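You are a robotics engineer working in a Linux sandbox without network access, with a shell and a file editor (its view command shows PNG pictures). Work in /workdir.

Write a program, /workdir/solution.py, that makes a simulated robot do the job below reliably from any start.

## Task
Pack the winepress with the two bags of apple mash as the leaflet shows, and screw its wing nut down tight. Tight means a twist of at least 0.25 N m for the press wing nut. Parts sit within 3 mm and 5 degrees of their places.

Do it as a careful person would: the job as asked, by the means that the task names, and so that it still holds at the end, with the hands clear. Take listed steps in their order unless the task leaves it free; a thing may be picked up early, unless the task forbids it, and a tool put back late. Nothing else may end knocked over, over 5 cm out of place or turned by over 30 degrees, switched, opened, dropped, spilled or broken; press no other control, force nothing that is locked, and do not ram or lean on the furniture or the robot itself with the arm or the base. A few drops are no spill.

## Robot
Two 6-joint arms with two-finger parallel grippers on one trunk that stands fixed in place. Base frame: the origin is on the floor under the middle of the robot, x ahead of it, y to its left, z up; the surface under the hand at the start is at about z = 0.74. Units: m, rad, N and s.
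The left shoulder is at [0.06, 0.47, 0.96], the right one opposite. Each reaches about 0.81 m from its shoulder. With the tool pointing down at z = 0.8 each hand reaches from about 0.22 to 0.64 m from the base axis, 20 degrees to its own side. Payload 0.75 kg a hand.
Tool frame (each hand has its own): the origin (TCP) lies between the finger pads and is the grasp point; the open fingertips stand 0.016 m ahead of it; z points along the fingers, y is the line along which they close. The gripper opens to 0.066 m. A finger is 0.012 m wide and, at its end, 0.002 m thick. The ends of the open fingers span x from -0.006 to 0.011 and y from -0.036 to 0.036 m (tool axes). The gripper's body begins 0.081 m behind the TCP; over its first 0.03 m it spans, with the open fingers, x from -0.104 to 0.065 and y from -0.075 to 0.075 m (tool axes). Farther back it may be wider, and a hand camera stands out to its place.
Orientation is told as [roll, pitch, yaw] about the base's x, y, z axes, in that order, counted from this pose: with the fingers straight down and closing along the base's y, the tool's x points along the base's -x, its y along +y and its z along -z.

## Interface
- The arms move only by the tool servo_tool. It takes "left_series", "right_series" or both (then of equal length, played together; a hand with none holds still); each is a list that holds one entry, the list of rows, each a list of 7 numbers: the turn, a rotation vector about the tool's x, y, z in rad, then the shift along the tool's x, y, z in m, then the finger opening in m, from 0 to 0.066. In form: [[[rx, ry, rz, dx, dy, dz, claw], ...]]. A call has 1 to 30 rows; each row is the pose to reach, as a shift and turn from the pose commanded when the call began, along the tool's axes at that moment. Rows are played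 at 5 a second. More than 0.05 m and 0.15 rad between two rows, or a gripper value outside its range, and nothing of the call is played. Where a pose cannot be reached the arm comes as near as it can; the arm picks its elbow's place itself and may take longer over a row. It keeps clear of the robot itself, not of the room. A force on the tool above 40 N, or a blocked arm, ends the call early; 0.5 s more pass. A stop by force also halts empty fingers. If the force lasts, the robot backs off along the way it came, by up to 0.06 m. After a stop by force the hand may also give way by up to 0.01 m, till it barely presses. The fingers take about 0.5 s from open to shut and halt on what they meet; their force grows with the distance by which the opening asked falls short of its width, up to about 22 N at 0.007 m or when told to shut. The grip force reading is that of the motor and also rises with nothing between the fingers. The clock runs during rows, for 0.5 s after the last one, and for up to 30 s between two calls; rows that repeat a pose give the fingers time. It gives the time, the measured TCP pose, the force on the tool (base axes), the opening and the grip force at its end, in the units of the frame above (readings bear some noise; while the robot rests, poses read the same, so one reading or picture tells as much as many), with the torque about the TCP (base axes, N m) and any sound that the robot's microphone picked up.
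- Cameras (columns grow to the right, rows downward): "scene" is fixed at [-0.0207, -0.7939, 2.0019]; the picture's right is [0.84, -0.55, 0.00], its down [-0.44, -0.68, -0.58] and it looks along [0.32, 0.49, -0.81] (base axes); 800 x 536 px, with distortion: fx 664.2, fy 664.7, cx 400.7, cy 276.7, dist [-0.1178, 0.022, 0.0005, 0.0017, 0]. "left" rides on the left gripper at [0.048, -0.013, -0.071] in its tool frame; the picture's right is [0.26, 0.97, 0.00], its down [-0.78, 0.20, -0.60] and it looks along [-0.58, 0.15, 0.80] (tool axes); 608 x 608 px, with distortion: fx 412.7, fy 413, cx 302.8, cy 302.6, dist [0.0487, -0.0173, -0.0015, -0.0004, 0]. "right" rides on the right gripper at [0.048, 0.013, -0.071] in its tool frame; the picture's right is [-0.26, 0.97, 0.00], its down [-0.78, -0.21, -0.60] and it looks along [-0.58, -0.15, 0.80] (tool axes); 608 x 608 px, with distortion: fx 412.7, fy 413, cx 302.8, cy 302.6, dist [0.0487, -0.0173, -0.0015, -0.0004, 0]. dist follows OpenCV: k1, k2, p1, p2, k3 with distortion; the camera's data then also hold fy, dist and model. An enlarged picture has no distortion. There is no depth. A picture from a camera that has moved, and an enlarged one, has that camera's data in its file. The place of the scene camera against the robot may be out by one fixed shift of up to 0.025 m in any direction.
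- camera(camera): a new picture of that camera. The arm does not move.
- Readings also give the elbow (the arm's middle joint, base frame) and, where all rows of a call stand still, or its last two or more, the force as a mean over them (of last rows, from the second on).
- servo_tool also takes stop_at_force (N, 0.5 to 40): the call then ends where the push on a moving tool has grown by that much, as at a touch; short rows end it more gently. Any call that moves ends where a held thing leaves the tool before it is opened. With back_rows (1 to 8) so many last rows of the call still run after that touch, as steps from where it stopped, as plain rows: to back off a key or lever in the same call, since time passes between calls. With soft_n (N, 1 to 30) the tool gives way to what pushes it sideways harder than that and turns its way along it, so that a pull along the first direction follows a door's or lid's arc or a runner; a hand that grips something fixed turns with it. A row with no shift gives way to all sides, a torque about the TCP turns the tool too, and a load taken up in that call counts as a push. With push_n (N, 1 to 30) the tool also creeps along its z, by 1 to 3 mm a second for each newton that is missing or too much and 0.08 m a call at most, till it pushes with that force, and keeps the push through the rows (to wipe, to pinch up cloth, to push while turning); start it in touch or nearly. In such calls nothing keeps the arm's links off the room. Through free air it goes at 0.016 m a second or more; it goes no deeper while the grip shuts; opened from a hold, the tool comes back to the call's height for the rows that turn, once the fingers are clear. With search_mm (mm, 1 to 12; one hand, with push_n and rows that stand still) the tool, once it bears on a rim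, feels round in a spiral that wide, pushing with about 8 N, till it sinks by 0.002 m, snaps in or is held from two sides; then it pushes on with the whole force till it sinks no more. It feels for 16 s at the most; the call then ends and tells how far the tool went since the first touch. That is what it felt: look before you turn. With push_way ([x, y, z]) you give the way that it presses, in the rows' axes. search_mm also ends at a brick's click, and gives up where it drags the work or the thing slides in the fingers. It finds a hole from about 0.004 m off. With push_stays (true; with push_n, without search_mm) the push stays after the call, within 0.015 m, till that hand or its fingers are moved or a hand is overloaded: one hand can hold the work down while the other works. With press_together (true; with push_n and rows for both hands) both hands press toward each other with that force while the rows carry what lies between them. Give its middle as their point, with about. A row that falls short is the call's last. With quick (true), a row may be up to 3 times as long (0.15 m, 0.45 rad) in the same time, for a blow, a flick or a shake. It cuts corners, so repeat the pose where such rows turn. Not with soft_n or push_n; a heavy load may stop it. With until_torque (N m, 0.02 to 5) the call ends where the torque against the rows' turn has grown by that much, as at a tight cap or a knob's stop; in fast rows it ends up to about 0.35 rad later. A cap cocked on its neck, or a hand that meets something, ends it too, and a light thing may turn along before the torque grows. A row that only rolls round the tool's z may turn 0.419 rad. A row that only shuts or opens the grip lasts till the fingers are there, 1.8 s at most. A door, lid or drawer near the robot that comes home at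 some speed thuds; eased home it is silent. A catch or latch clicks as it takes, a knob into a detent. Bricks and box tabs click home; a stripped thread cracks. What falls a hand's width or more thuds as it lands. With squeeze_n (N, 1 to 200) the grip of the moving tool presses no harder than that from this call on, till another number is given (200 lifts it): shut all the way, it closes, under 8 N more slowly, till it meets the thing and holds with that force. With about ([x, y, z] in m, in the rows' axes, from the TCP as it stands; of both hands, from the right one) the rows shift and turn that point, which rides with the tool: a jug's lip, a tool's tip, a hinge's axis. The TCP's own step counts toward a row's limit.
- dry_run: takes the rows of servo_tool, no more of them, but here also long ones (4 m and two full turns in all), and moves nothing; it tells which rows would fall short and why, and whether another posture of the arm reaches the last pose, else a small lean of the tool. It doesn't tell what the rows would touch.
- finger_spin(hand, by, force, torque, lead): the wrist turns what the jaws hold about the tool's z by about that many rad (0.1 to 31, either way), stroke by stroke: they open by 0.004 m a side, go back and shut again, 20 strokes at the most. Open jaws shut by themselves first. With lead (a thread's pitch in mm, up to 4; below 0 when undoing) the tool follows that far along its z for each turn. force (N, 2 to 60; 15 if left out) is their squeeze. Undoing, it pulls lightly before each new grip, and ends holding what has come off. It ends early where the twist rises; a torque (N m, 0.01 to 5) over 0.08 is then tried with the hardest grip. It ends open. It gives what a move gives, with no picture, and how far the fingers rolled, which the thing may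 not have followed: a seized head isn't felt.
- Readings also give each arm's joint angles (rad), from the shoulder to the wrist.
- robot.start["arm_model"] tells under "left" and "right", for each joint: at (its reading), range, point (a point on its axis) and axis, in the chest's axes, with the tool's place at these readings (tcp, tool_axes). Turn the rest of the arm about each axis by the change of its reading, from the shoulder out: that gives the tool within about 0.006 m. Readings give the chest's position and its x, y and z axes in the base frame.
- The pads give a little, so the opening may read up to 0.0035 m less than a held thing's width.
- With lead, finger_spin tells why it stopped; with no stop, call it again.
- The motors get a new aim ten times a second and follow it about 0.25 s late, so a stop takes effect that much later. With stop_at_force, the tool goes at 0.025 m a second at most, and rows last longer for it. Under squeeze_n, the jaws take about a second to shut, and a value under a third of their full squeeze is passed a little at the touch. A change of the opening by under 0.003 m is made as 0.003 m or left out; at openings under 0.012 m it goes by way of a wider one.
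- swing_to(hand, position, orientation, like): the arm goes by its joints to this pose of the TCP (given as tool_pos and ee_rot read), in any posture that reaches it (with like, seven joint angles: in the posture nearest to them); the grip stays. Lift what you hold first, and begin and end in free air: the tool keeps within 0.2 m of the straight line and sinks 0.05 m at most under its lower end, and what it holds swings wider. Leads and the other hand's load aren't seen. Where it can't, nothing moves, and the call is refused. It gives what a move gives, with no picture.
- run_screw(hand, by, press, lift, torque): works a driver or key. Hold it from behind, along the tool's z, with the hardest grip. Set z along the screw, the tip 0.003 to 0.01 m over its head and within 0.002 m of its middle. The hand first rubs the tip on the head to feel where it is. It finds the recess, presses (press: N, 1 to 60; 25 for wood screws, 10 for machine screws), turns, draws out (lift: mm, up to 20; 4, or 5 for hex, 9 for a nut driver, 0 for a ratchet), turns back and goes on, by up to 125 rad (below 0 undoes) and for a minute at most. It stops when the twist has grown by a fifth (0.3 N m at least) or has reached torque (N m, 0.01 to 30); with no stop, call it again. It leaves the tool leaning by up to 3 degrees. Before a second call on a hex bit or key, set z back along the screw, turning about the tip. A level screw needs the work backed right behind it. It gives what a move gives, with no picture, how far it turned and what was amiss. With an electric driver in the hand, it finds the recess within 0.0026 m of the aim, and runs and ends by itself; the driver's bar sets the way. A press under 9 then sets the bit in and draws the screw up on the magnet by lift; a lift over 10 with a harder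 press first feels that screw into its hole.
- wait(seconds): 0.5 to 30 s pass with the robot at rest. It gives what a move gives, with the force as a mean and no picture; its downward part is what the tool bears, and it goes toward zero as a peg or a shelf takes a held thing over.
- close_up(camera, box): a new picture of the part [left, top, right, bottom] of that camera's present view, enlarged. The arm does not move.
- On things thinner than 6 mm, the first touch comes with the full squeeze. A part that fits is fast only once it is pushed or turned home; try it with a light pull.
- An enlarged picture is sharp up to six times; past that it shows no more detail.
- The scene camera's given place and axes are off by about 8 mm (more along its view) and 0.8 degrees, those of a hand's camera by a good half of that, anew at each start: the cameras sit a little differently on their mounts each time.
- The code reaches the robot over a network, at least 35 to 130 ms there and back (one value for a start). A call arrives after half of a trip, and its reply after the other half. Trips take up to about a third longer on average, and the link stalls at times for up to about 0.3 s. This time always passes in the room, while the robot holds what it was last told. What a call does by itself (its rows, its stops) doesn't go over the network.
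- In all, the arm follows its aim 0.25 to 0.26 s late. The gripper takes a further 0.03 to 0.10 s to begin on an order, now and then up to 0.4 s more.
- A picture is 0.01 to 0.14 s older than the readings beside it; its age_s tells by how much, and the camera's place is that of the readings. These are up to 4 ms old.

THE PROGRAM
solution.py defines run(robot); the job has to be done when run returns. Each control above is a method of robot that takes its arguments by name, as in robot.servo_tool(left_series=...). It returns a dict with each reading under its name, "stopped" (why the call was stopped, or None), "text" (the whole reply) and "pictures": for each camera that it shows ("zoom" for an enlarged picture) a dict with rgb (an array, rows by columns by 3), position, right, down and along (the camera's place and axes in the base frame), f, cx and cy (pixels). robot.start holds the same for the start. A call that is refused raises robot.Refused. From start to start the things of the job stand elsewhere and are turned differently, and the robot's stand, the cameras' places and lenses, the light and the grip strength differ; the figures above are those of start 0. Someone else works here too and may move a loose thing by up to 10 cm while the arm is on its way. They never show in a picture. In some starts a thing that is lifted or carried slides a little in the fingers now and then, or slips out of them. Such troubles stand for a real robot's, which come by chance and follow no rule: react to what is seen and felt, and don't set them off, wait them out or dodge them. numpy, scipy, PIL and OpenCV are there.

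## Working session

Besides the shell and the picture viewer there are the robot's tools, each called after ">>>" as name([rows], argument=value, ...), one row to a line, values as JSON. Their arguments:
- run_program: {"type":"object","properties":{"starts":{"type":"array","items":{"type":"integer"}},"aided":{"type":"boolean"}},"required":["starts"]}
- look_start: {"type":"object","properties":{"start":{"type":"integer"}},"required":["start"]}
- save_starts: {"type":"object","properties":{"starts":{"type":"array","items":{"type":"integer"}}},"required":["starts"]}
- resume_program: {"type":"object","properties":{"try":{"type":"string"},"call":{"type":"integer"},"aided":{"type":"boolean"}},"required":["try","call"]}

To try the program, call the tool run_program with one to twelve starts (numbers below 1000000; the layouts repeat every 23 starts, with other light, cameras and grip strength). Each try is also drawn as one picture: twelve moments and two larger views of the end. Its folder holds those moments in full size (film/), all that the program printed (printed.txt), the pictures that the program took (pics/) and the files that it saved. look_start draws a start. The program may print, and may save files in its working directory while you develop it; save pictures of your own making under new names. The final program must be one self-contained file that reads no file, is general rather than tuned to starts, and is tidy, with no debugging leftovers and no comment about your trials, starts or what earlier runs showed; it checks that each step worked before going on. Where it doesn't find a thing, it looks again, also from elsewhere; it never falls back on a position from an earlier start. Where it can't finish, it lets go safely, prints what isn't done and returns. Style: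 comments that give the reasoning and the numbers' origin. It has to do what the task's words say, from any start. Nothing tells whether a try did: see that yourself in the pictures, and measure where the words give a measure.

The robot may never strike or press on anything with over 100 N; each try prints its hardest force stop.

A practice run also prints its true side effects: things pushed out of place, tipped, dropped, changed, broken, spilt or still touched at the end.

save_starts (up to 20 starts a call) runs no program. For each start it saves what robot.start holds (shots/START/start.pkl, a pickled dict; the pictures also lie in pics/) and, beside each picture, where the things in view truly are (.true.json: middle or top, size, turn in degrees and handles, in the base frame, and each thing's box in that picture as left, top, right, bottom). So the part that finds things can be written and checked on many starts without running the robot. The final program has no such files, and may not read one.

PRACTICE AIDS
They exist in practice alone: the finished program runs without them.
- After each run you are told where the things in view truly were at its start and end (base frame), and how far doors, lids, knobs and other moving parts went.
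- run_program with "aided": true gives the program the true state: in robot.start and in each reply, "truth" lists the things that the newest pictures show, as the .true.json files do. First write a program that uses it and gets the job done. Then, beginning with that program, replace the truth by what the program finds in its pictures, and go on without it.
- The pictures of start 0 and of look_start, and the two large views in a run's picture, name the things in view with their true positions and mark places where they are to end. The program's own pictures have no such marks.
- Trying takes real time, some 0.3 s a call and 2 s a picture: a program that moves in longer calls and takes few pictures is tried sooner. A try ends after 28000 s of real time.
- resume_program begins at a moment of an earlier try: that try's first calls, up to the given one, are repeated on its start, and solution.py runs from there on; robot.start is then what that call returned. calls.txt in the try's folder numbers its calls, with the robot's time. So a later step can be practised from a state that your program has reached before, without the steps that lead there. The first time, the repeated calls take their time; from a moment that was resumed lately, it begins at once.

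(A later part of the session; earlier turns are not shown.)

```bash
cd /workdir && cat src/35_view.py src/40_fit.py
```

```text
# ---------------------------------------------------------------- pictures

def colour_table():
    """The chance of each colour class for every RGB value, in steps of 4. Each class has its
    usual log(R/G) and log(G/B), and how common it is, at five levels of log brightness."""
    levels = (3.0, 4.0, 4.7, 5.3, 5.55)
    palette = {GREEN: ((-.17, -.17, -.17, -.10, -.06), (.33, .32, .27, .19, .13), (.1, .6, 2., 2., 1.), 0.75),
               RED: ((1.85, 1.5, 1.05, .65, .6), (.15, .28, .21, .10, .10), (2., 2., 2., .3, .0), 3.0),
               WOOD: ((.50, .39, .31, .14, .04), (.80, .68, .53, .34, .15), (.3, .7, 1., 1.5, 1.5), 1.1),
               BROWN: ((.68, .52, .42, .26, .18), (.85, .69, .57, .44, .35), (.3, 1., 1.2, .4, .1), 1.1),
               CLOTH: ((.18, .14, .11, .08, .03), (.45, .36, .29, .19, .06), (.0, .1, .7, 1.5, 1.5), 1.0),
               PAPER: ((.08, .08, .07, .05, .01), (.08, .08, .08, .05, .01), (.0, .0, .3, 1.2, 1.2), 1.0),
               BLACK: ((.10, .08, .05, .04, .02), (.13, .09, .05, .02, .01), (1.5, 1.5, .7, .1, .1), 1.0)}
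    logs = np.log(np.indices((64, 64, 64), np.float32) * 4 + 9.5)
    bright = logs.mean(0)
    spread = np.interp(bright, levels, (0.16, 0.09, 0.065, 0.05, 0.04))
    density = np.full((64, 64, 64, OTHER + 1), 2e-3, np.float32)
    for colour, (red, yellow, common, wider) in palette.items():
        red, yellow, common = (np.interp(bright, levels, row) for row in (red, yellow, common))
        miss = ((logs[0] - logs[1] - red) / wider) ** 2 + ((logs[1] - logs[2] - yellow) / 1.25) ** 2
        density[..., colour] += common * np.exp(-0.5 * miss / spread ** 2)
    return density / density.sum(-1, keepdims=True)


COLOURS = colour_table()
# Pale wood, brown wood, cloth and paper shade into one another, and black iron shines white in
# places. So a pixel of one class (row) counts in part for another (column).
ALIKE = np.eye(OTHER + 1, dtype=np.float32)
ALIKE[WOOD, BROWN] = ALIKE[BROWN, WOOD] = 0.7
ALIKE[WOOD, CLOTH] = ALIKE[CLOTH, WOOD] = ALIKE[CLOTH, PAPER] = ALIKE[PAPER, CLOTH] = 0.6
ALIKE[PAPER, BLACK] = ALIKE[PAPER, WOOD] = ALIKE[BLACK, PAPER] = 0.4


def colour_chances(rgb):
    index = rgb.astype(np.uint8) >> 2
    return COLOURS[index[..., 0], index[..., 1], index[..., 2]]


class View:
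    """One picture, freed of lens distortion, and the camera that took it."""

    def __init__(self, picture, camera):
        self.focal, self.centre = picture["f"], np.array([picture["cx"], picture["cy"]])
        self.camera, self.gain = camera, 1.0        # gain: pixels to a millimetre where it matters
        self.blockers, self.riders = [], []         # parts of the robot in the room, and on the camera
        rgb = np.asarray(picture["rgb"], np.uint8)
        self.size = np.array(rgb.shape[1::-1])
        if picture.get("dist") is not None:
            lens, plain = (np.array([[self.focal, 0, self.centre[0]], [0, fy, self.centre[1]], [0, 0, 1]])
                           for fy in (picture.get("fy", self.focal), self.focal))
            maps = cv2.initUndistortRectifyMap(lens, np.array(picture["dist"], float), None, plain,
                                               tuple(self.size), cv2.CV_32FC1)
            rgb = cv2.remap(rgb, *maps, cv2.INTER_CUBIC, borderMode=cv2.BORDER_REPLICATE)
        self.rgb = cv2.GaussianBlur(rgb.astype(np.float32), (0, 0), 0.7)

    @property
    def hiders(self):
        return self.blockers + [Body(b.shape, self.camera.pose @ b.pose) for b in self.riders]

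    def flatten(self, seen):
        return seen[..., :2] / np.maximum(seen[..., 2:], 1e-3) * self.focal + self.centre

    def project(self, points):
        return self.flatten(apply(inv(self.camera.pose), points))

    def rays(self, pixels):
        plane = (np.asarray(pixels, float) - self.centre) / self.focal
        return unit(np.concatenate([plane, np.ones_like(plane[..., :1])], -1)) @ self.camera.pose[:3, :3].T

    def on_level(self, pixels, height):
        origin, rays = self.camera.pose[:3, 3], self.rays(pixels)
        return origin + rays * (height - origin[2]) / np.minimum(rays[..., 2:], -1e-3)

    def grid(self, stride):
        return np.stack(np.meshgrid(*(np.arange(0, n, stride) for n in self.size)), -1)

    def inside(self, pixels, margin=0):
        return ((pixels >= margin) & (pixels <= self.size - 1 - margin)).all(-1)


def stated_pose(picture):
    return pose(picture["position"], square([picture[k] for k in ("right", "down", "along")]))


def stitched(whole, tiles, camera):
    """One view at twice the size, with enlarged pictures of the same camera pasted in."""
    view = View(whole, camera)
    view.rgb = cv2.resize(view.rgb, None, fx=2, fy=2, interpolation=cv2.INTER_LINEAR)
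    view.focal, view.centre, view.size = 2 * view.focal, 2 * view.centre + 0.5, 2 * view.size
    for tile in (View(picture, camera) for picture in tiles):
        scale = view.focal / tile.focal
        cv2.warpAffine(tile.rgb, np.c_[scale * np.eye(2), view.centre - scale * tile.centre], tuple(view.size),
                       view.rgb, borderMode=cv2.BORDER_TRANSPARENT)
    return view


# ---------------------------------------------------------------- fitting models to pictures

class Node:
    """A pose that pictures can correct. `guess` and `spread` (three shifts in m, three turns in rad)
    say what is known beforehand; without a spread it is held fixed. The spread counts in the
    room's axes, or in `frame` where one is given."""

    def __init__(self, at, spread=None):
        self.expect(at, spread)

    def expect(self, at, spread=None, frame=None):
        self.pose, self.guess, self.spread = at.copy(), at.copy(), spread
        if spread is not None:
            local = inv(pose(at[:3, 3]) if frame is None else frame) @ at
            self.root = np.kron(np.eye(2), local[:3, :3])
            self.root[:3, 3:] = np.cross(local[:3, 3], local[:3, :3].T).T
            self.root /= np.array(spread)[:, None]


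class Body(Node):
    """A shape at a pose. `rough` is how far the real surface departs from the model; a body
    without it only hides what lies behind it."""

    def __init__(self, shape, at, spread=None, rough=None):
        super().__init__(at, spread)
        self.shape, self.rough = shape, rough


def offset(shape, a, b):
    """The farthest that any corner of a shape at one pose is from where another would have it."""
    return norm(apply(a, shape.corners) - apply(b, shape.corners)).max()


def trace(bodies, origin, rays):
    """What each ray meets first: distance, body (-1: the table or the room), piece, colour, normal."""
    with np.errstate(divide="ignore"):
        depth = np.where(rays[:, 2] < -0.02, (TABLE - origin[2]) / rays[:, 2], 9.0)
    body, piece = np.full(len(rays), -1), np.zeros(len(rays), int)
    colour, normal = np.where(depth < 9, GREEN, OTHER), np.tile(UP, (len(rays), 1))
    for index, b in enumerate(bodies):
        to = apply(b.pose, b.shape.middle) - origin
        near = np.flatnonzero((rays @ to) ** 2 > to @ to - b.shape.radius ** 2)
        if len(near):
            d, p, n = b.shape.cast(apply(inv(b.pose), origin), rays[near] @ b.pose[:3, :3])
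            hit = d < depth[near]
            near = near[hit]
            depth[near], body[near], piece[near] = d[hit], index, p[hit]
            colour[near], normal[near] = b.shape.colour[p[hit]], n[hit] @ b.pose[:3, :3].T
    return depth, body, piece, colour, normal


class Lines:
    """Short search lines across the edges of the bodies that one view should show, each with
    the best few places at which the picture has such an edge."""

    def __init__(self, view, bodies, reach, spacing=7.0):
        self.view, self.bodies, self.reach = view, bodies, reach
        found = [self.sample(i, b, spacing) for i, b in enumerate(bodies) if b.rough]
        self.body, self.edge, self.share, self.point, self.pixel, self.normal, self.range, piece = (
            np.concatenate(column) for column in zip(*found))
        origin = view.camera.pose[:3, 3]
        a, b = (trace(bodies, origin, view.rays(self.pixel + side * self.normal)) for side in (-1.2, 1.2))
        # An edge shows if its own piece lies on one side of it, nothing hides the other side,
        # and the two sides differ in colour, slope or distance.
        slack = 1.5 * MM + 6 * self.range / view.focal
        own = [(s[1] == self.body) & (s[2] == piece) & (abs(s[0] - self.range) < 2 * slack) for s in (a, b)]
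        free = np.minimum(a[0], b[0]) > self.range - slack
        differ = (a[3] != b[3]) | ((a[4] * b[4]).sum(1) < 0.85) | (abs(a[0] - b[0]) > 2 * slack)
        folds = (a[3] == CLOTH) & (b[3] == CLOTH)
        keep = (own[0] | own[1]) & free & differ & ~folds
        for name in ("body", "edge", "share", "point", "pixel", "normal", "range"):
            setattr(self, name, getattr(self, name)[keep])
        self.colours = np.c_[a[3], b[3]][keep]
        rough = np.array([body.rough or 0 for body in bodies])
        self.noise = np.hypot(0.6, rough[self.body] * view.focal / self.range)
        self.offset, self.score = self.search(int(reach))

    def sample(self, index, body, spacing):
        shape, view = body.shape, self.view
        to_camera = inv(view.camera.pose) @ body.pose
        eye = inv(to_camera)[:3, 3]
        front = (shape.planes[:, :3] @ eye > shape.planes[:, 3])[shape.sides]
        crease = np.prod(shape.planes[shape.sides, :3], axis=1).sum(1) < 0.85
        ends = apply(to_camera, shape.corners)[shape.edges]
        edge = np.flatnonzero(((front[:, 0] != front[:, 1]) | (front.all(1) & crease))
                              & (ends[:, :, 2].min(1) > 0.02))
        span = np.diff(view.flatten(ends[edge]), axis=1)[:, 0]
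        count = np.minimum(np.floor(norm(span) / spacing + 0.7), 150).astype(int)
        which = np.repeat(np.arange(len(edge)), count)
        share = (np.arange(len(which)) - (np.cumsum(count) - count)[which] + 0.5) / count[which]
        edge, tips = edge[which], shape.corners[shape.edges[edge[which]]]
        point = tips[:, 0] + share[:, None] * (tips[:, 1] - tips[:, 0])
        seen = apply(to_camera, point)
        pixel = view.flatten(seen)
        columns = (np.full(len(edge), index), edge, share, point, pixel,
                   unit(span[which, ::-1] * (1, -1)), norm(seen), shape.owner[edge])
        return [column[view.inside(pixel, 5)] for column in columns]

    def search(self, reach, keep=4):
        if not len(self.pixel):
            return np.zeros((0, keep)), np.zeros((0, keep))
        along = np.arange(-reach - 4, reach + 5)
        grid = (self.pixel[:, None] + along[:, None] * self.normal[:, None]).astype(np.float32)
        aside = (1.5 * self.normal[:, None, ::-1] * (1, -1)).astype(np.float32)
        rgb = sum(cv2.remap(self.view.rgb, grid + k * aside, None, cv2.INTER_LINEAR,
                            borderMode=cv2.BORDER_REPLICATE) for k in (-1, 0, 1)) / 3
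        chance = colour_chances(rgb) @ ALIKE ** 2
        rows = np.arange(len(rgb))
        a, b = (chance[rows, :, self.colours[:, k]] for k in (0, 1))
        # Behind a body there may be anything, so the table's side need only differ from the body.
        loose = np.isin(self.colours, (GREEN, OTHER))
        a, b = (np.where(loose[:, k, None], np.maximum(x, 0.5 * (1 - y)), x)
                for k, x, y in ((0, a, b), (1, b, a)))
        before, after = (ndimage.uniform_filter1d(x, 2, axis=1) for x in (a, b))
        fits = np.sqrt(np.maximum(before[:, 2:-6] * after[:, 7:-1], 0))
        slope = norm(rgb[:, 2:] - rgb[:, :-2])
        left, mid, right = slope[:, 2:-4], slope[:, 3:-3], slope[:, 4:-2]
        contrast = mid / (rgb[:, 4:-4].mean(2) + 40)
        score = contrast ** 2 / (contrast ** 2 + 0.15 ** 2) * (fits + 0.02)
        score *= (mid >= left) & (mid > right)
        score *= np.where(self.colours[:, :1] == self.colours[:, 1:], 0.5, 1.0)
        offset = along[4:-4] + 0.5 * (right - left) / np.maximum(2 * mid - left - right, 1e-6)
        best = np.argsort(-score, axis=1)[:, :keep]
        return offset[rows[:, None], best], score[rows[:, None], best]

    def measure(self, blur):
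        """Per line: the miss in pixels, its weight, and its slopes against camera and body."""
        view = self.view
        frames = np.array([inv(view.camera.pose) @ b.pose for b in self.bodies])[self.body]
        seen = np.einsum("nij,nj->ni", frames[:, :3, :3], self.point) + frames[:, :3, 3]
        now = ((view.flatten(seen) - self.pixel) * self.normal).sum(1)
        width = np.hypot(blur, 1.5 * self.noise)
        miss = self.offset - now[:, None]
        chance = self.score * np.exp(-0.5 * (miss / width[:, None]) ** 2)
        total = chance.sum(1)
        self.match = total / (total + 0.08)
        self.miss = (chance * miss).sum(1) / (total + 1e-12)
        pull = np.c_[self.normal, -(self.normal * seen[:, :2]).sum(1) / seen[:, 2]] * view.focal / seen[:, 2:]
        in_body = np.einsum("ni,nij->nj", pull, frames[:, :3, :3])
        # Neighbouring lines share their errors, so about six of them count as one.
        weight = self.match / (6 * (self.noise ** 2 + 0.25 * blur ** 2))
        return (self.miss, weight, np.c_[-pull, np.cross(pull, seen)],
                np.c_[in_body, np.cross(self.point, in_body)])


def fit(views, bodies, reaches=(12, 5)):
    """Correct the free cameras and bodies together so that the models' edges lie on the pictures'.
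    Each round searches `reach` mm to both sides and narrows its choice step by step."""
    nodes = [n for n in dict.fromkeys([v.camera for v in views] + bodies) if n.spread is not None]
    slot = {n: slice(6 * k, 6 * k + 6) for k, n in enumerate(nodes)}
    for reach in reaches:
        every = [Lines(v, bodies + v.hiders, max(reach * v.gain, 3)) for v in views]
        for share in np.geomspace(1 / 2, 1 / 8, 6):
            hessian, gradient = np.zeros((6 * len(nodes),) * 2), np.zeros(6 * len(nodes))
            for lines in every:
                miss, weight, by_camera, by_body = lines.measure(max(share * lines.reach, 0.6))
                slopes = np.zeros((len(miss), 6 * len(nodes)))
                if lines.view.camera in slot:
                    slopes[:, slot[lines.view.camera]] = by_camera
                for index, body in enumerate(lines.bodies):
                    if body in slot:
                        slopes[lines.body == index, slot[body]] = by_body[lines.body == index]
                hessian += slopes.T @ (slopes * weight[:, None])
                gradient += slopes.T @ (weight * miss)
            for n in nodes:
                n.information = hessian[slot[n], slot[n]].copy()
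                hessian[slot[n], slot[n]] += n.root.T @ n.root
                gradient[slot[n]] += n.root.T @ n.root @ step_of(inv(n.pose) @ n.guess)
            cov = np.linalg.inv(hessian) if nodes else None
            for n in nodes:
                n.pose, n.cov = n.pose @ step(cov[slot[n]] @ gradient), cov[slot[n], slot[n]]
    for lines in every:
        lines.measure(max(0.4 * lines.view.gain, 0.8))
    return every


def support(every, *bodies):
    """How many lines should show these bodies, and the share of them that found their edge."""
    match = np.concatenate([lines.match[np.isin(lines.body, [k for k, b in enumerate(lines.bodies) if b in bodies])]
                            for lines in every])
    return len(match), (match > 0.5).mean() if len(match) else 0.0


def align(view, bodies, angle, roll):
    """Turn the camera by up to `angle` (and `roll` about its axis) to where the colours of the
    picture best match those of the bodies: a start for fit() that needs no nearby edges."""
    stride = 6
    grid = view.grid(stride)
    small = cv2.blur(view.rgb, (3, 3))[::stride, ::stride]
    chance = colour_chances(small) @ ALIKE
    hidden = trace(view.hiders, view.camera.pose[:3, 3], view.rays(grid.reshape(-1, 2)))[1] >= 0
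    chance[hidden.reshape(small.shape[:2])] = 0.4
    chance = np.pad(cv2.GaussianBlur(chance, (0, 0), 0.7), ((1, 1), (1, 1), (0, 0)), constant_values=0.4)
    for scale in (1.0, 0.3):
        rays = view.rays(grid.reshape(-1, 2))
        _, body, _, colour, _ = trace(bodies, view.camera.pose[:3, 3], rays)
        near = ndimage.binary_dilation((body >= 0).reshape(small.shape[:2]), iterations=2).ravel()
        use = np.flatnonzero(near & (colour != OTHER))
        if not len(use):
            return
        use = use[::1 + len(use) // 1200]
        local = (rays[use] @ view.camera.pose[:3, :3]).astype(np.float32)
        tilts = np.linspace(-1, 1, 13) * angle * scale
        turns = np.stack(np.meshgrid(tilts, tilts, np.linspace(-1, 1, 5) * roll * scale), -1).reshape(-1, 3)
        cell = view.flatten(local @ Rotation.from_rotvec(turns).as_matrix().astype(np.float32)) / stride
        u, v = (np.clip(cell[..., k] + 1.5, 0, chance.shape[1 - k] - 1).astype(int) for k in (0, 1))
        best = chance[v, u, colour[use]].mean(1).argmax()
        view.camera.pose = view.camera.pose @ pose(rot=turn(turns[best]))
```

```bash
cd /workdir && cat src/45_search.py src/50_arm.py src/55_kinds.py
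```

```text
# ---------------------------------------------------------------- finding things anew

class Evidence:
    """What one view says for and against a thing of each colour standing within `area`
    (x0, x1, y0, y1). What the robot hides, or a known body accounts for, says nothing."""

    def __init__(self, view, known, area):
        self.view, self.area = view, area + np.array([0.02, -0.05, 0.05, -0.05])
        origin = view.camera.pose[:3, 3]
        away = min(norm(view.on_level(view.centre, TABLE) - origin), 2 * (origin[2] - TABLE))
        self.stride = max(int(round(2 * MM * view.focal / away)), 1)
        self.cell = self.stride * away / view.focal
        self.like = np.dstack([shrunk(layer, self.stride) for layer in np.dsplit(colour_chances(view.rgb), 2)]) @ ALIKE
        self.account_for(known)

    def account_for(self, known):
        view, size = self.view, self.like.shape[:2]
        rays = view.rays(cell_middles(size, self.stride).reshape(-1, 2))
        _, body, _, colour, _ = (x.reshape(*size, -1) for x in trace(known + view.hiders, view.camera.pose[:3, 3], rays))
        plain = np.where(colour == PAPER, 1 - self.like[..., GREEN, None], np.take_along_axis(self.like, colour, 2))
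        plain = np.where(body >= len(known), 1, np.minimum(1.3 * plain, 1) * (body >= 0))[..., 0]
        self.open = 1 - ndimage.maximum_filter(plain, 3).astype(np.float32)

    def matches(self, shape, period=2 * np.pi, rest=np.eye(4), tries=20):
        """The best few (score, pose) for a shape that lies on the table the way `rest` says."""
        view, area, colours = self.view, self.area, np.unique(shape.colour)
        coarse = max(int(round(shape.radius / 30 / self.cell)), 1)
        stride, radius = coarse * self.stride, shape.radius / (coarse * self.cell)
        # Inside the outline the right colour counts 1, the bare table -1 and any other thing -0.4;
        # just outside it the table counts 1 and the thing's main colour -1.
        green, own = self.like[..., GREEN], self.like[..., shape.colour[0]]
        layers = [1.4 * self.like[..., c] - 0.6 * green - 0.4 for c in colours] + [green - own]
        layers = shrunk(np.dstack(layers) * self.open[..., None], coarse)
        middle = apply(rest, shape.middle)
        spots = view.on_level(cell_middles(layers.shape[:2], stride), TABLE + middle[2])
        within = ((spots[..., :2] > area[::2]) & (spots[..., :2] < area[1::2])).all(-1)
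        crowd = cv2.GaussianBlur(shrunk(self.like[..., colours].max(-1) * self.open, coarse) * within, (0, 0), 0.25 * radius)
        peaks = (crowd == ndimage.maximum_filter(crowd, int(0.6 * radius) | 1)) & (crowd > 0.1) & within
        found = []
        for spot in spots[peaks][np.argsort(-crowd[peaks])[:tries]]:
            yaws = np.arange(0, period, 15 * DEG)
            for reach in (0.7 * radius, 0.15 * radius):
                options = [self.slide(shape, pose(spot, about(2, yaw)) @ pose(-middle) @ rest, layers, stride, int(reach) + 1)
                           + (yaw,) for yaw in yaws]
                score, spot, yaw = max(options, key=lambda option: option[0])
                yaws = yaw + np.linspace(-10, 10, 5) * DEG
            if ((spot[:2] > area[::2]) & (spot[:2] < area[1::2])).all():
                found.append((score, pose(spot, about(2, yaw)) @ pose(-middle) @ rest))
        return sorted(found, key=lambda match: -match[0])

    def slide(self, shape, at, layers, stride, reach):
        """Draw the shape at a pose and slide the drawing over the picture: best score and place."""
        view, centre = self.view, apply(at, shape.middle)
        outline = view.project(apply(at, shape.corners)) / stride
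        low, high = np.floor(outline.min(0)).astype(int) - 3, np.ceil(outline.max(0)).astype(int) + 3
        if (high - low).max() > 200:
            return -1.0, centre
        grid = cell_middles((high - low)[::-1], stride) + low * stride
        depth, piece, _ = shape.cast(apply(inv(at), view.camera.pose[:3, 3]), view.rays(grid.reshape(-1, 2)) @ at[:3, :3])
        labels = np.where(depth < np.inf, shape.colour[piece], -1).reshape(grid.shape[:2])
        inside = labels >= 0
        rim = ndimage.binary_dilation(inside, iterations=3) & ~inside
        drawing = np.dstack([0.6 * (labels == c) / max(inside.sum(), 1) for c in np.unique(shape.colour)]
                            + [0.4 * rim / max(rim.sum(), 1)])
        window = cv2.warpAffine(layers, np.c_[np.eye(2), reach - low], tuple(map(int, high - low + 2 * reach)),
                                flags=cv2.INTER_NEAREST)
        _, score, _, best = cv2.minMaxLoc(cv2.matchTemplate(window, drawing.astype(np.float32), cv2.TM_CCORR))
        return score, view.on_level(view.project(centre) + (np.array(best) - reach) * stride, centre[2])


def shrunk(image, stride):
    rows, columns = (n // stride for n in image.shape[:2])
    return cv2.resize(image[:rows * stride, :columns * stride], (columns, rows), interpolation=cv2.INTER_AREA)


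def cell_middles(size, stride):
    return (np.dstack(np.indices(size)[::-1]) + 0.5) * stride - 0.5


def table_area(view):
    """The rectangle (x0, x1, y0, y1) that the green top covers."""
    green = ndimage.binary_opening(shrunk(colour_chances(view.rgb)[..., GREEN], 4) > 0.7, iterations=3)
    patches, _ = ndimage.label(green)
    sizes = np.bincount(patches.ravel())
    spots = view.on_level(cell_middles(green.shape, 4)[green & (sizes[patches] > 0.03 * green.sum())], TABLE)
    return np.percentile(spots[:, :2], (0.1, 99.9), axis=0).T.ravel()


# ---------------------------------------------------------------- the arms

# Link lengths, the upper arm's kink and the joints' ranges (less a margin), from robot.start["arm_model"].
# The wrist's pitch is kept from straight, where its two rolls could not be told apart.
UPPER, FORE, HAND, KINK = 0.30594, 0.3, 0.2, 0.1974
LOWEST = np.array([-2.9, -1.7, 0.62, -2.6, 0.22, -2.98])
HIGHEST = np.array([2.9, 1.17, 2.95, 2.6, 2.12, 2.98])
RESERVE = np.array([[0.15, 0.1, 0.2, 0.3, 0.15, 0.05], [0.15, 0.04, 0.04, 0.3, 0.04, 0.05]])
WIDE_OPEN = 0.066
COUNT = 0.00153                     # one step of a joint's encoder, rad
STIFFNESS = np.array([100, 300, 220, 30, 60, 30])       # N m / rad, roughly, from leaning on a stop


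class Trouble(Exception):
    """A step did not work out; the caller may try it again."""


def forward(q):
    """Elbow, wrist and tool pose, counted from the shoulder, for joint angles [..., 6]."""
    waist = about(2, q[..., 0])
    elbow = UPPER * (waist @ about(1, q[..., 1] + KINK))[..., 2]
    fore = waist @ about(1, q[..., 1] + q[..., 2])
    wrist = elbow + FORE * fore[..., 2]
    rot = fore @ about(2, q[..., 3]) @ about(1, q[..., 4]) @ about(2, q[..., 5])
    return elbow, wrist, pose(wrist + HAND * rot[..., 2], rot)


def inverse(tool):
    """The joint angles for tool poses; a pose out of reach gives a straight elbow."""
    x, y, z = np.moveaxis(tool[..., :3, 3] - HAND * tool[..., :3, 2], -1, 0)
    bend = np.arccos(np.clip((x * x + y * y + z * z - UPPER ** 2 - FORE ** 2) / (2 * UPPER * FORE), -1, 1))
    waist = np.arctan2(y, x)
    lean = np.arctan2(np.hypot(x, y), z) - np.arctan2(FORE * np.sin(bend), UPPER + FORE * np.cos(bend))
    m = about(1, -lean - bend) @ about(2, -waist) @ tool[..., :3, :3]
    return np.stack([waist, lean - KINK, bend + KINK, np.arctan2(m[..., 1, 2], m[..., 0, 2]),
                     np.arccos(np.clip(m[..., 2, 2], -1, 1)), np.arctan2(m[..., 2, 1], -m[..., 2, 0])], -1)


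def jacobian(q):
    """How the TCP shifts with each joint."""
    tools = forward(q + np.vstack([np.zeros(6), 1e-5 * np.eye(6)]))[2]
    return (tools[1:, :3, 3] - tools[0, :3, 3]).T / 1e-5


def reachable(q, reserve=0.0):
    """`reserve` is the share of RESERVE that may be drawn on."""
    return ((q > LOWEST - reserve * RESERVE[0]) & (q < HIGHEST + reserve * RESERVE[1])).all(-1)


def strides(q):
    """The steps between postures, each as a share of what one row may move."""
    tool = forward(q)[2]
    cosine = ((tool[1:, :3, :3] * tool[:-1, :3, :3]).sum((1, 2)) - 1) / 2
    return np.maximum(norm(np.diff(tool[:, :3, 3], axis=0)) / 0.05, np.arccos(np.clip(cosine, -1, 1)) / 0.15)


def between(path, spacing):
    """The path through joint space, filled in so that no joint steps farther than `spacing`."""
    legs = [np.linspace(a, b, int(abs(b - a).max() / spacing) + 2)[1:] for a, b in zip(path, path[1:])]
    return np.vstack([path[:1], *legs])


class Arm:
    """One arm: where its tool truly is for a reading, and how to get it to a pose despite friction.
    Joint angles are kept as read, mirrored for the left arm so that one model serves both."""

    def __init__(self, robot, name):
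        self.robot, self.name, self.side = robot, name, 1 if name == "left" else -1
        self.mirror = np.array([-self.side, 1, 1, -self.side, 1, -self.side])
        self.shoulder = pose((0.06, 0.47 * self.side, 0.96))
        self.parked = np.array([-1.7 * self.side, -0.4, 1.97, 0, 1.57, 0])     # over the plinth, out of all pictures' way
        self.read(robot.start)
        stated = Rotation.from_euler("xyz", robot.start[name + "_ee_rot"]).as_matrix() @ np.diag([-1, 1, -1])
        self.given_mount = inv(pose(robot.start[name + "_tool_pos"], stated)) @ stated_pose(robot.start["pictures"][name])
        # What the readings get wrong: six joint offsets, the pose of the base, that of the camera.
        self.errors, self.sightings = np.zeros(18), []
        self.fix = np.eye(4)                # what the latest picture adds to that, good only nearby
        self.opening, self.load, self.grip = WIDE_OPEN, None, np.eye(4)
        self.goal, self.way, self.learnt = self.q.copy(), np.zeros(6), np.zeros((2, 6))
        self.palm, self.sent = palm_shape(self.side), None

    def read(self, reply):
        self.q = np.array(reply[self.name + "_joint angles"])[[0, 1, 3, 4, 5, 6]] * self.mirror
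        self.width, self.force = reply[self.name + "_width"], np.array(reply[self.name + "_wrist_force"])

    # -- the calibrated model

    @property
    def base(self):
        return self.fix @ self.shoulder @ step(self.errors[6:12])

    @property
    def mount(self):
        return self.given_mount @ step(self.errors[12:])

    def tool(self, q=None):
        return self.base @ forward((self.q if q is None else q) + self.errors[:6])[2]

    def joints(self, tool):
        return inverse(inv(self.base) @ tool) - self.errors[:6]

    def calibrate(self):
        """Fit the errors to the sightings: (reading, camera pose, information), where a sighting
        without a reading is that of the camera against its own fingers."""
        spread = np.r_[[0.05] * 6, 0.03, 0.03, 0.004, 0.006, 0.006, 0.03, [0.007] * 3, [0.012] * 3]
        floor = np.diag(np.r_[[0.5 * MM] * 3, [0.1 * DEG] * 3] ** 2)
        roots = [np.linalg.inv(np.linalg.cholesky(np.linalg.inv(information + np.eye(6)) + floor))
                 for _, _, information in self.sightings]

        def misses(e):
            base, mount = self.shoulder @ step(e[6:12]), self.given_mount @ step(e[12:])
            rows = [root @ step_of(inv(seen) @ (mount if q is None else base @ forward(q + e[:6])[2] @ mount))
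                    for (q, seen, _), root in zip(self.sightings, roots)]
            return np.concatenate(rows + [e / spread])

        self.errors = least_squares(misses, self.errors, x_scale=spread, loss="soft_l1", f_scale=2.0).x
        self.fix = np.eye(4)
        return norm(misses(self.errors)[:-18].reshape(-1, 6))

    def capsules(self):
        """The arm as (end, end, radius): column, upper arm, forearm, wrist, hand, housing."""
        elbow, wrist, _ = forward(self.q + self.errors[:6])
        chain = apply(self.base, [(0, 0, -0.2), (0, 0, 0), elbow, wrist])
        motor, tip, housing = apply(self.tool(), [(0, 0, -0.13), (0, 0, -0.05), (-0.09, 0, -0.12)])
        return list(zip([*chain, motor, motor], [*chain[1:], motor, tip, housing], (0.09, 0.05, 0.045, 0.045, 0.09, 0.045)))

    def fingers(self, frame, shapes=FAT_FINGERS, rough=None):
        return [Body(shapes[side], frame @ flat(y=side * self.width / 2), rough=rough) for side in (1, -1)]

    def bodies(self):
        """What of this arm may stand between another camera and a thing."""
        parts = self.fingers(self.tool()) + [Body(self.palm, self.tool())]
        for a, b, _ in self.capsules()[:4]:
            axis = unit(b - a)
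            across = unit(np.cross(axis, (0.6, 0.8, 0.01)))
            parts.append(Body(limb_shape(round(norm(b - a), 2)), pose(a, np.c_[across, np.cross(axis, across), axis])))
        return parts

    # -- moving

    def lead(self, q, way):
        """How far the command has to run ahead of joints that move the given way (-1 or 1 each).
        Sag and friction were measured by stepping the joints to and fro; at the shoulder both
        grow with the weight's moment. What a move shows beyond that is kept in `learnt`."""
        elbow, wrist, _ = forward(q)
        moment = 6.7 * UPPER * np.sin(q[1] + KINK) + 10.9 * np.hypot(*wrist[:2])
        sag = np.array([0, 0.002 + 0.0032 * moment, 0.0055, 0, 0, 0])
        friction = np.array([0.003, 0.005 + 0.0011 * moment, 0.008, 0.003, 0.004, 0.003])
        return way * friction - sag + self.learnt[(way > 0).astype(int), np.arange(6)]

    def anchor(self):
        """Rows count from the commanded pose, which is not told at the start or after a stop.
        A swing to where the arm already is makes it known."""
        self.goal, self.way = self.q.copy(), np.zeros(6)
        self.learnt[:] = 0
        aim = self.q + self.lead(self.q, self.way)
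        self.sent = self.shoulder @ forward(aim)[2]
        angles = Rotation.from_matrix(self.sent[:3, :3] @ np.diag([-1, 1, -1])).as_euler("xyz")
        try:
            self.read(self.robot.swing_to(hand=self.name, position=self.sent[:3, 3].tolist(), orientation=angles.tolist(),
                                          like=np.insert(aim * self.mirror, 2, 0).tolist()))
            self.anchored = True
        except self.robot.Refused:
            self.anchored = False

    def play(self, tools, **options):
        """Send commanded poses as rows. Returns why the robot stopped, if it did."""
        for first in range(0, len(tools), 30):
            rows = [np.r_[np.roll(step_of(inv(self.sent) @ t), 3), self.opening].tolist() for t in tools[first:first + 30]]
            try:
                reply = self.robot.servo_tool(**{self.name + "_series": [rows]}, **options)
            except self.robot.Refused as refusal:
                return str(refusal)
            self.read(reply)
            self.sent = tools[first:first + 30][-1]
            if reply["stopped"]:
                self.goal, self.way, self.anchored = self.q.copy(), np.zeros(6), False
                self.sent = self.shoulder @ forward(self.q)[2]
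                return reply["stopped"]
        return None

    def follow(self, path, pace=0.8, free=True, **options):
        """Run through joint waypoints, easing in and out. `pace` is a share of the top speed; a
        move that is not `free` may end in touch, so its end says nothing about friction."""
        fine = between(np.vstack([self.goal, path]), 0.02)
        run = np.r_[0, np.cumsum(strides(fine) + 1e-9)]
        count = int(run[-1] / pace + 2 * min(run[-1] / pace, 1)) + 1
        speeds = np.minimum(np.minimum(np.arange(count) + 1, count - np.arange(count)), 3)
        stations = np.stack([np.interp(np.cumsum(speeds) / speeds.sum() * run[-1], run, joint) for joint in fine.T], 1)
        aims, turned_at, before = [inverse(inv(self.shoulder) @ self.sent)], self.q.copy(), self.q
        self.learnt *= np.exp(-run[-1] / 20)
        for q in stations:
            going = abs(q - turned_at) > 0.6 * COUNT
            self.way, turned_at = np.where(going, np.sign(q - turned_at), self.way), np.where(going, q, turned_at)
            aim = q + self.lead(q, self.way)
            aims += list(np.linspace(aims[-1], aim, int(strides(np.array([aims[-1], aim]))[0] / 0.92) + 2)[1:])
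        stopped = self.play(self.shoulder @ forward(np.array(aims[1:] + aims[-1:]))[2], **options)
        if stopped:
            raise Trouble(f"the {self.name} arm was stopped: {stopped}")
        self.goal = stations[-1]
        short = self.goal - self.q
        if free:
            moved, row = abs(self.q - before) > 1.5 * COUNT, (self.way > 0).astype(int)
            self.learnt[row, np.arange(6)] += np.clip(short, -0.01, 0.01)
            self.learnt[1 - row, np.arange(6)] += 0.5 * moved * np.clip(short, -0.01, 0.01)
            self.learnt = np.clip(self.learnt, -0.025, 0.025)
            if abs(short).max() > 0.08:
                raise Trouble(f"the {self.name} arm fell short of its goal")

    def line(self, end, start=None):
        """Joint waypoints for a straight move of the tool, or None if it can't be made."""
        start = self.tool(self.goal) if start is None else start
        shift, swing = end[:3, 3] - start[:3, 3], turn_of(end[:3, :3] @ start[:3, :3].T)
        shares = np.linspace(0, 1, int(max(norm(shift) / 0.01, norm(swing) / 0.05)) + 2)[:, None]
        path = self.joints(pose(start[:3, 3] + shares * shift, Rotation.from_rotvec(shares * swing).as_matrix() @ start[:3, :3]))
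        return path if reachable(path, 1).all() and abs(np.diff(path, axis=0)).max() < 0.5 else None

    def slide_to(self, end, pace=0.3, within=None, free=True):
        """Move the tool straight to a pose and, if asked, creep on till it reads `within` of it."""
        path = self.line(end)
        if path is None:
            raise Trouble(f"the {self.name} arm can't reach there")
        self.follow(path[1:], pace, free)
        for _ in range(4 if within else 0):
            miss = step_of(inv(end) @ self.tool())
            if norm(miss[:3]) + 0.04 * norm(miss[3:]) < within:
                break
            self.follow(path[-1:], pace)

    def set_fingers(self, opening, **options):
        self.opening = float(np.clip(opening, 0, WIDE_OPEN))
        self.play(np.array([self.sent] * 3), **options)


# ---------------------------------------------------------------- how each part is held and where it goes

PAD = np.array([3.7, 0, 8]) * MM    # middle of the fingertips' gripping faces, in the tool's axes
DOWN = np.diag([-1.0, 1.0, -1.0])   # the tool's axes when it points down and closes along y


class Kind:
    """A sort of part. `sites` are the places to pinch it: x, y, z and width in mm, the direction
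    of closing in degrees from y, and a cost. At each site the hand may lean about the closing
    line, which clears the spindle and lengthens the reach, and face either way. `way` leads into
    the part's place: (outwards, upwards) in mm. `period` is the turn after which it looks alike."""

    def __init__(self, name, shape, count, period, sites=(), way=(), rough=0.3 * MM):
        self.name, self.shape, self.count, self.period, self.rough = name, shape, count, period, rough
        self.way, grasps, widths, costs = np.array(way) * MM, [], [], []
        for x, y, z, width, angle, cost in sites:
            # Tipping the closing line as well makes the part turn as it is gripped: a last resort.
            for roll in (0,) if cost else (0, 14, -14, 25, -25, 34, -34):
                for lean in (0, 10, -10, 20, -20, 28, -28, 36, -36, 44, -44, 52, -52, 60, -60):
                    for flip in (0, np.pi):
                        rot = about(2, angle * DEG) @ about(0, roll * DEG) @ about(1, lean * DEG) @ DOWN @ about(2, flip)
                        grasps.append(pose(np.array([x, y, z + abs(roll) / 8]) * MM, rot) @ pose(-PAD))
                        widths.append((width + abs(roll) / 4) * MM)
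                        costs.append(cost + (lean / 40) ** 2 + (4 + abs(roll) / 5 if roll else 0))
        self.grasps, self.widths, self.costs = np.array(grasps), np.array(widths), np.array(costs)


def bag_site(along, height):
    back = np.sqrt(53 ** 2 - max(abs(along) - 5, 0) ** 2)
    return (9 + back) / 2, along, height, back - 9, 90, abs(along) / 20 + (height - 50) / 20


BAGS = Kind("bag", BAG, 2, 2 * np.pi, [bag_site(y, z) for y in (0, 16, -16, 21, -21) for z in (50, 56)],
            [(14, 40), (7, 5), (0, 3)], rough=0.9 * MM)
# The fingers take a stave's top, where they stay above the bag and the outer one bears on the hoop.
BASKETS = Kind("basket half", BASKET, 2, 2 * np.pi,
               [(62.2 * np.cos(a), 62.2 * np.sin(a), 86, 9.9, 90 + a / DEG, round(abs(a) - 0.19, 1) * 1.5) for a in STAVES[1:-1]],
               [(9, 95), (9, 20), (0, 3)])
PINS = Kind("pin", PIN, 2, np.pi, [(0, 0, 13, 8, 0, 0), (0, 0, 12, 32, 90, 0.3)], [(0, 42), (0, 27)])
BOARDS = Kind("board", BOARD, 2, 2 * np.pi, [(28.1, y, 24.5, 17.7, 90, abs(y) / 25) for y in (0, 12, -12, 22, -22)],
              [(14, 30), (0, 17), (0, 3)])
BLOCKS = Kind("block", BLOCK, 4, np.pi, [(x, 0, 14, 24, 0, abs(x) / 25) for x in (0, 14, -14, 22, -22)], [(8, 25), (0, 3)])
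NUTS = Kind("wing nut", NUT, 1, np.pi, [(0, 0, 22, 31.4, a, abs(a) / 30) for a in (0, 15, -15, 30, -30)], [(0, 28), (0, 11)])
HOLDERS = Kind("pin holder", HOLDER, 1, np.pi)
KINDS = (BAGS, BASKETS, BOARDS, BLOCKS, NUTS, HOLDERS)


class Thing(Body):
    """A loose part; `place` is the place in the press that it has been put to, if any."""

    def __init__(self, kind, at):
        super().__init__(kind.shape, at, rough=kind.rough)
        self.kind, self.place = kind, None
        self.resting, self.times_put, self.times_set_down = False, 0, 0

    @property
    def middle(self):
        return apply(self.pose, self.shape.middle)


class Place:
    """Where a part belongs: a frame whose x points away from the spindle, and the turns about
    its z at which the part is right."""

    def __init__(self, kind, frame, turns=(0,)):
        self.kind, self.frame, self.turns = kind, frame, np.array(turns, float)

    def target(self, turned_by, out=0.0, up=0.0):
        return self.frame @ flat(out, 0, up, turned_by)

    def nearest_turn(self, at):
        return self.turns[abs(wrap(self.turns - yaw_of(inv(self.frame) @ at))).argmin()]

    def miss(self, at):
        """How far a part at this pose is from the place, as a share of the 3 mm and 5 degrees allowed."""
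        target, middle = self.target(self.nearest_turn(at)), self.kind.shape.middle
        turned_by = 0 if self.kind is NUTS else norm(turn_of((inv(target) @ at)[:3, :3]))
        return max(norm(apply(at, middle) - apply(target, middle)) / (3 * MM), turned_by / (5 * DEG))


def leaflet_steps(press):
    """The places, step by step as the leaflet has them. The heights are those of the parts piled
    up: platform 64, bags 68, boards 30, blocks 22; the baskets stand on the tray's floor."""
    def pair(kind, out, height, angle=0.0, turns=(0,)):
        return [Place(kind, press @ flat(yaw=angle + half) @ flat(out * MM, 0, height * MM), turns) for half in (0, np.pi)]

    across = (np.pi / 2, -np.pi / 2)
    return [pair(BAGS, 0, 64), pair(BASKETS, 0, 56), pair(PINS, SOCKET[1], 146, np.pi / 2, across), pair(BOARDS, 0, 132),
            pair(BLOCKS, 28, 162, np.pi / 2, across), pair(BLOCKS, 28, 184, 0, across),
            [Place(NUTS, press @ flat(z=217 * MM), np.arange(24) * 15 * DEG)]]
```

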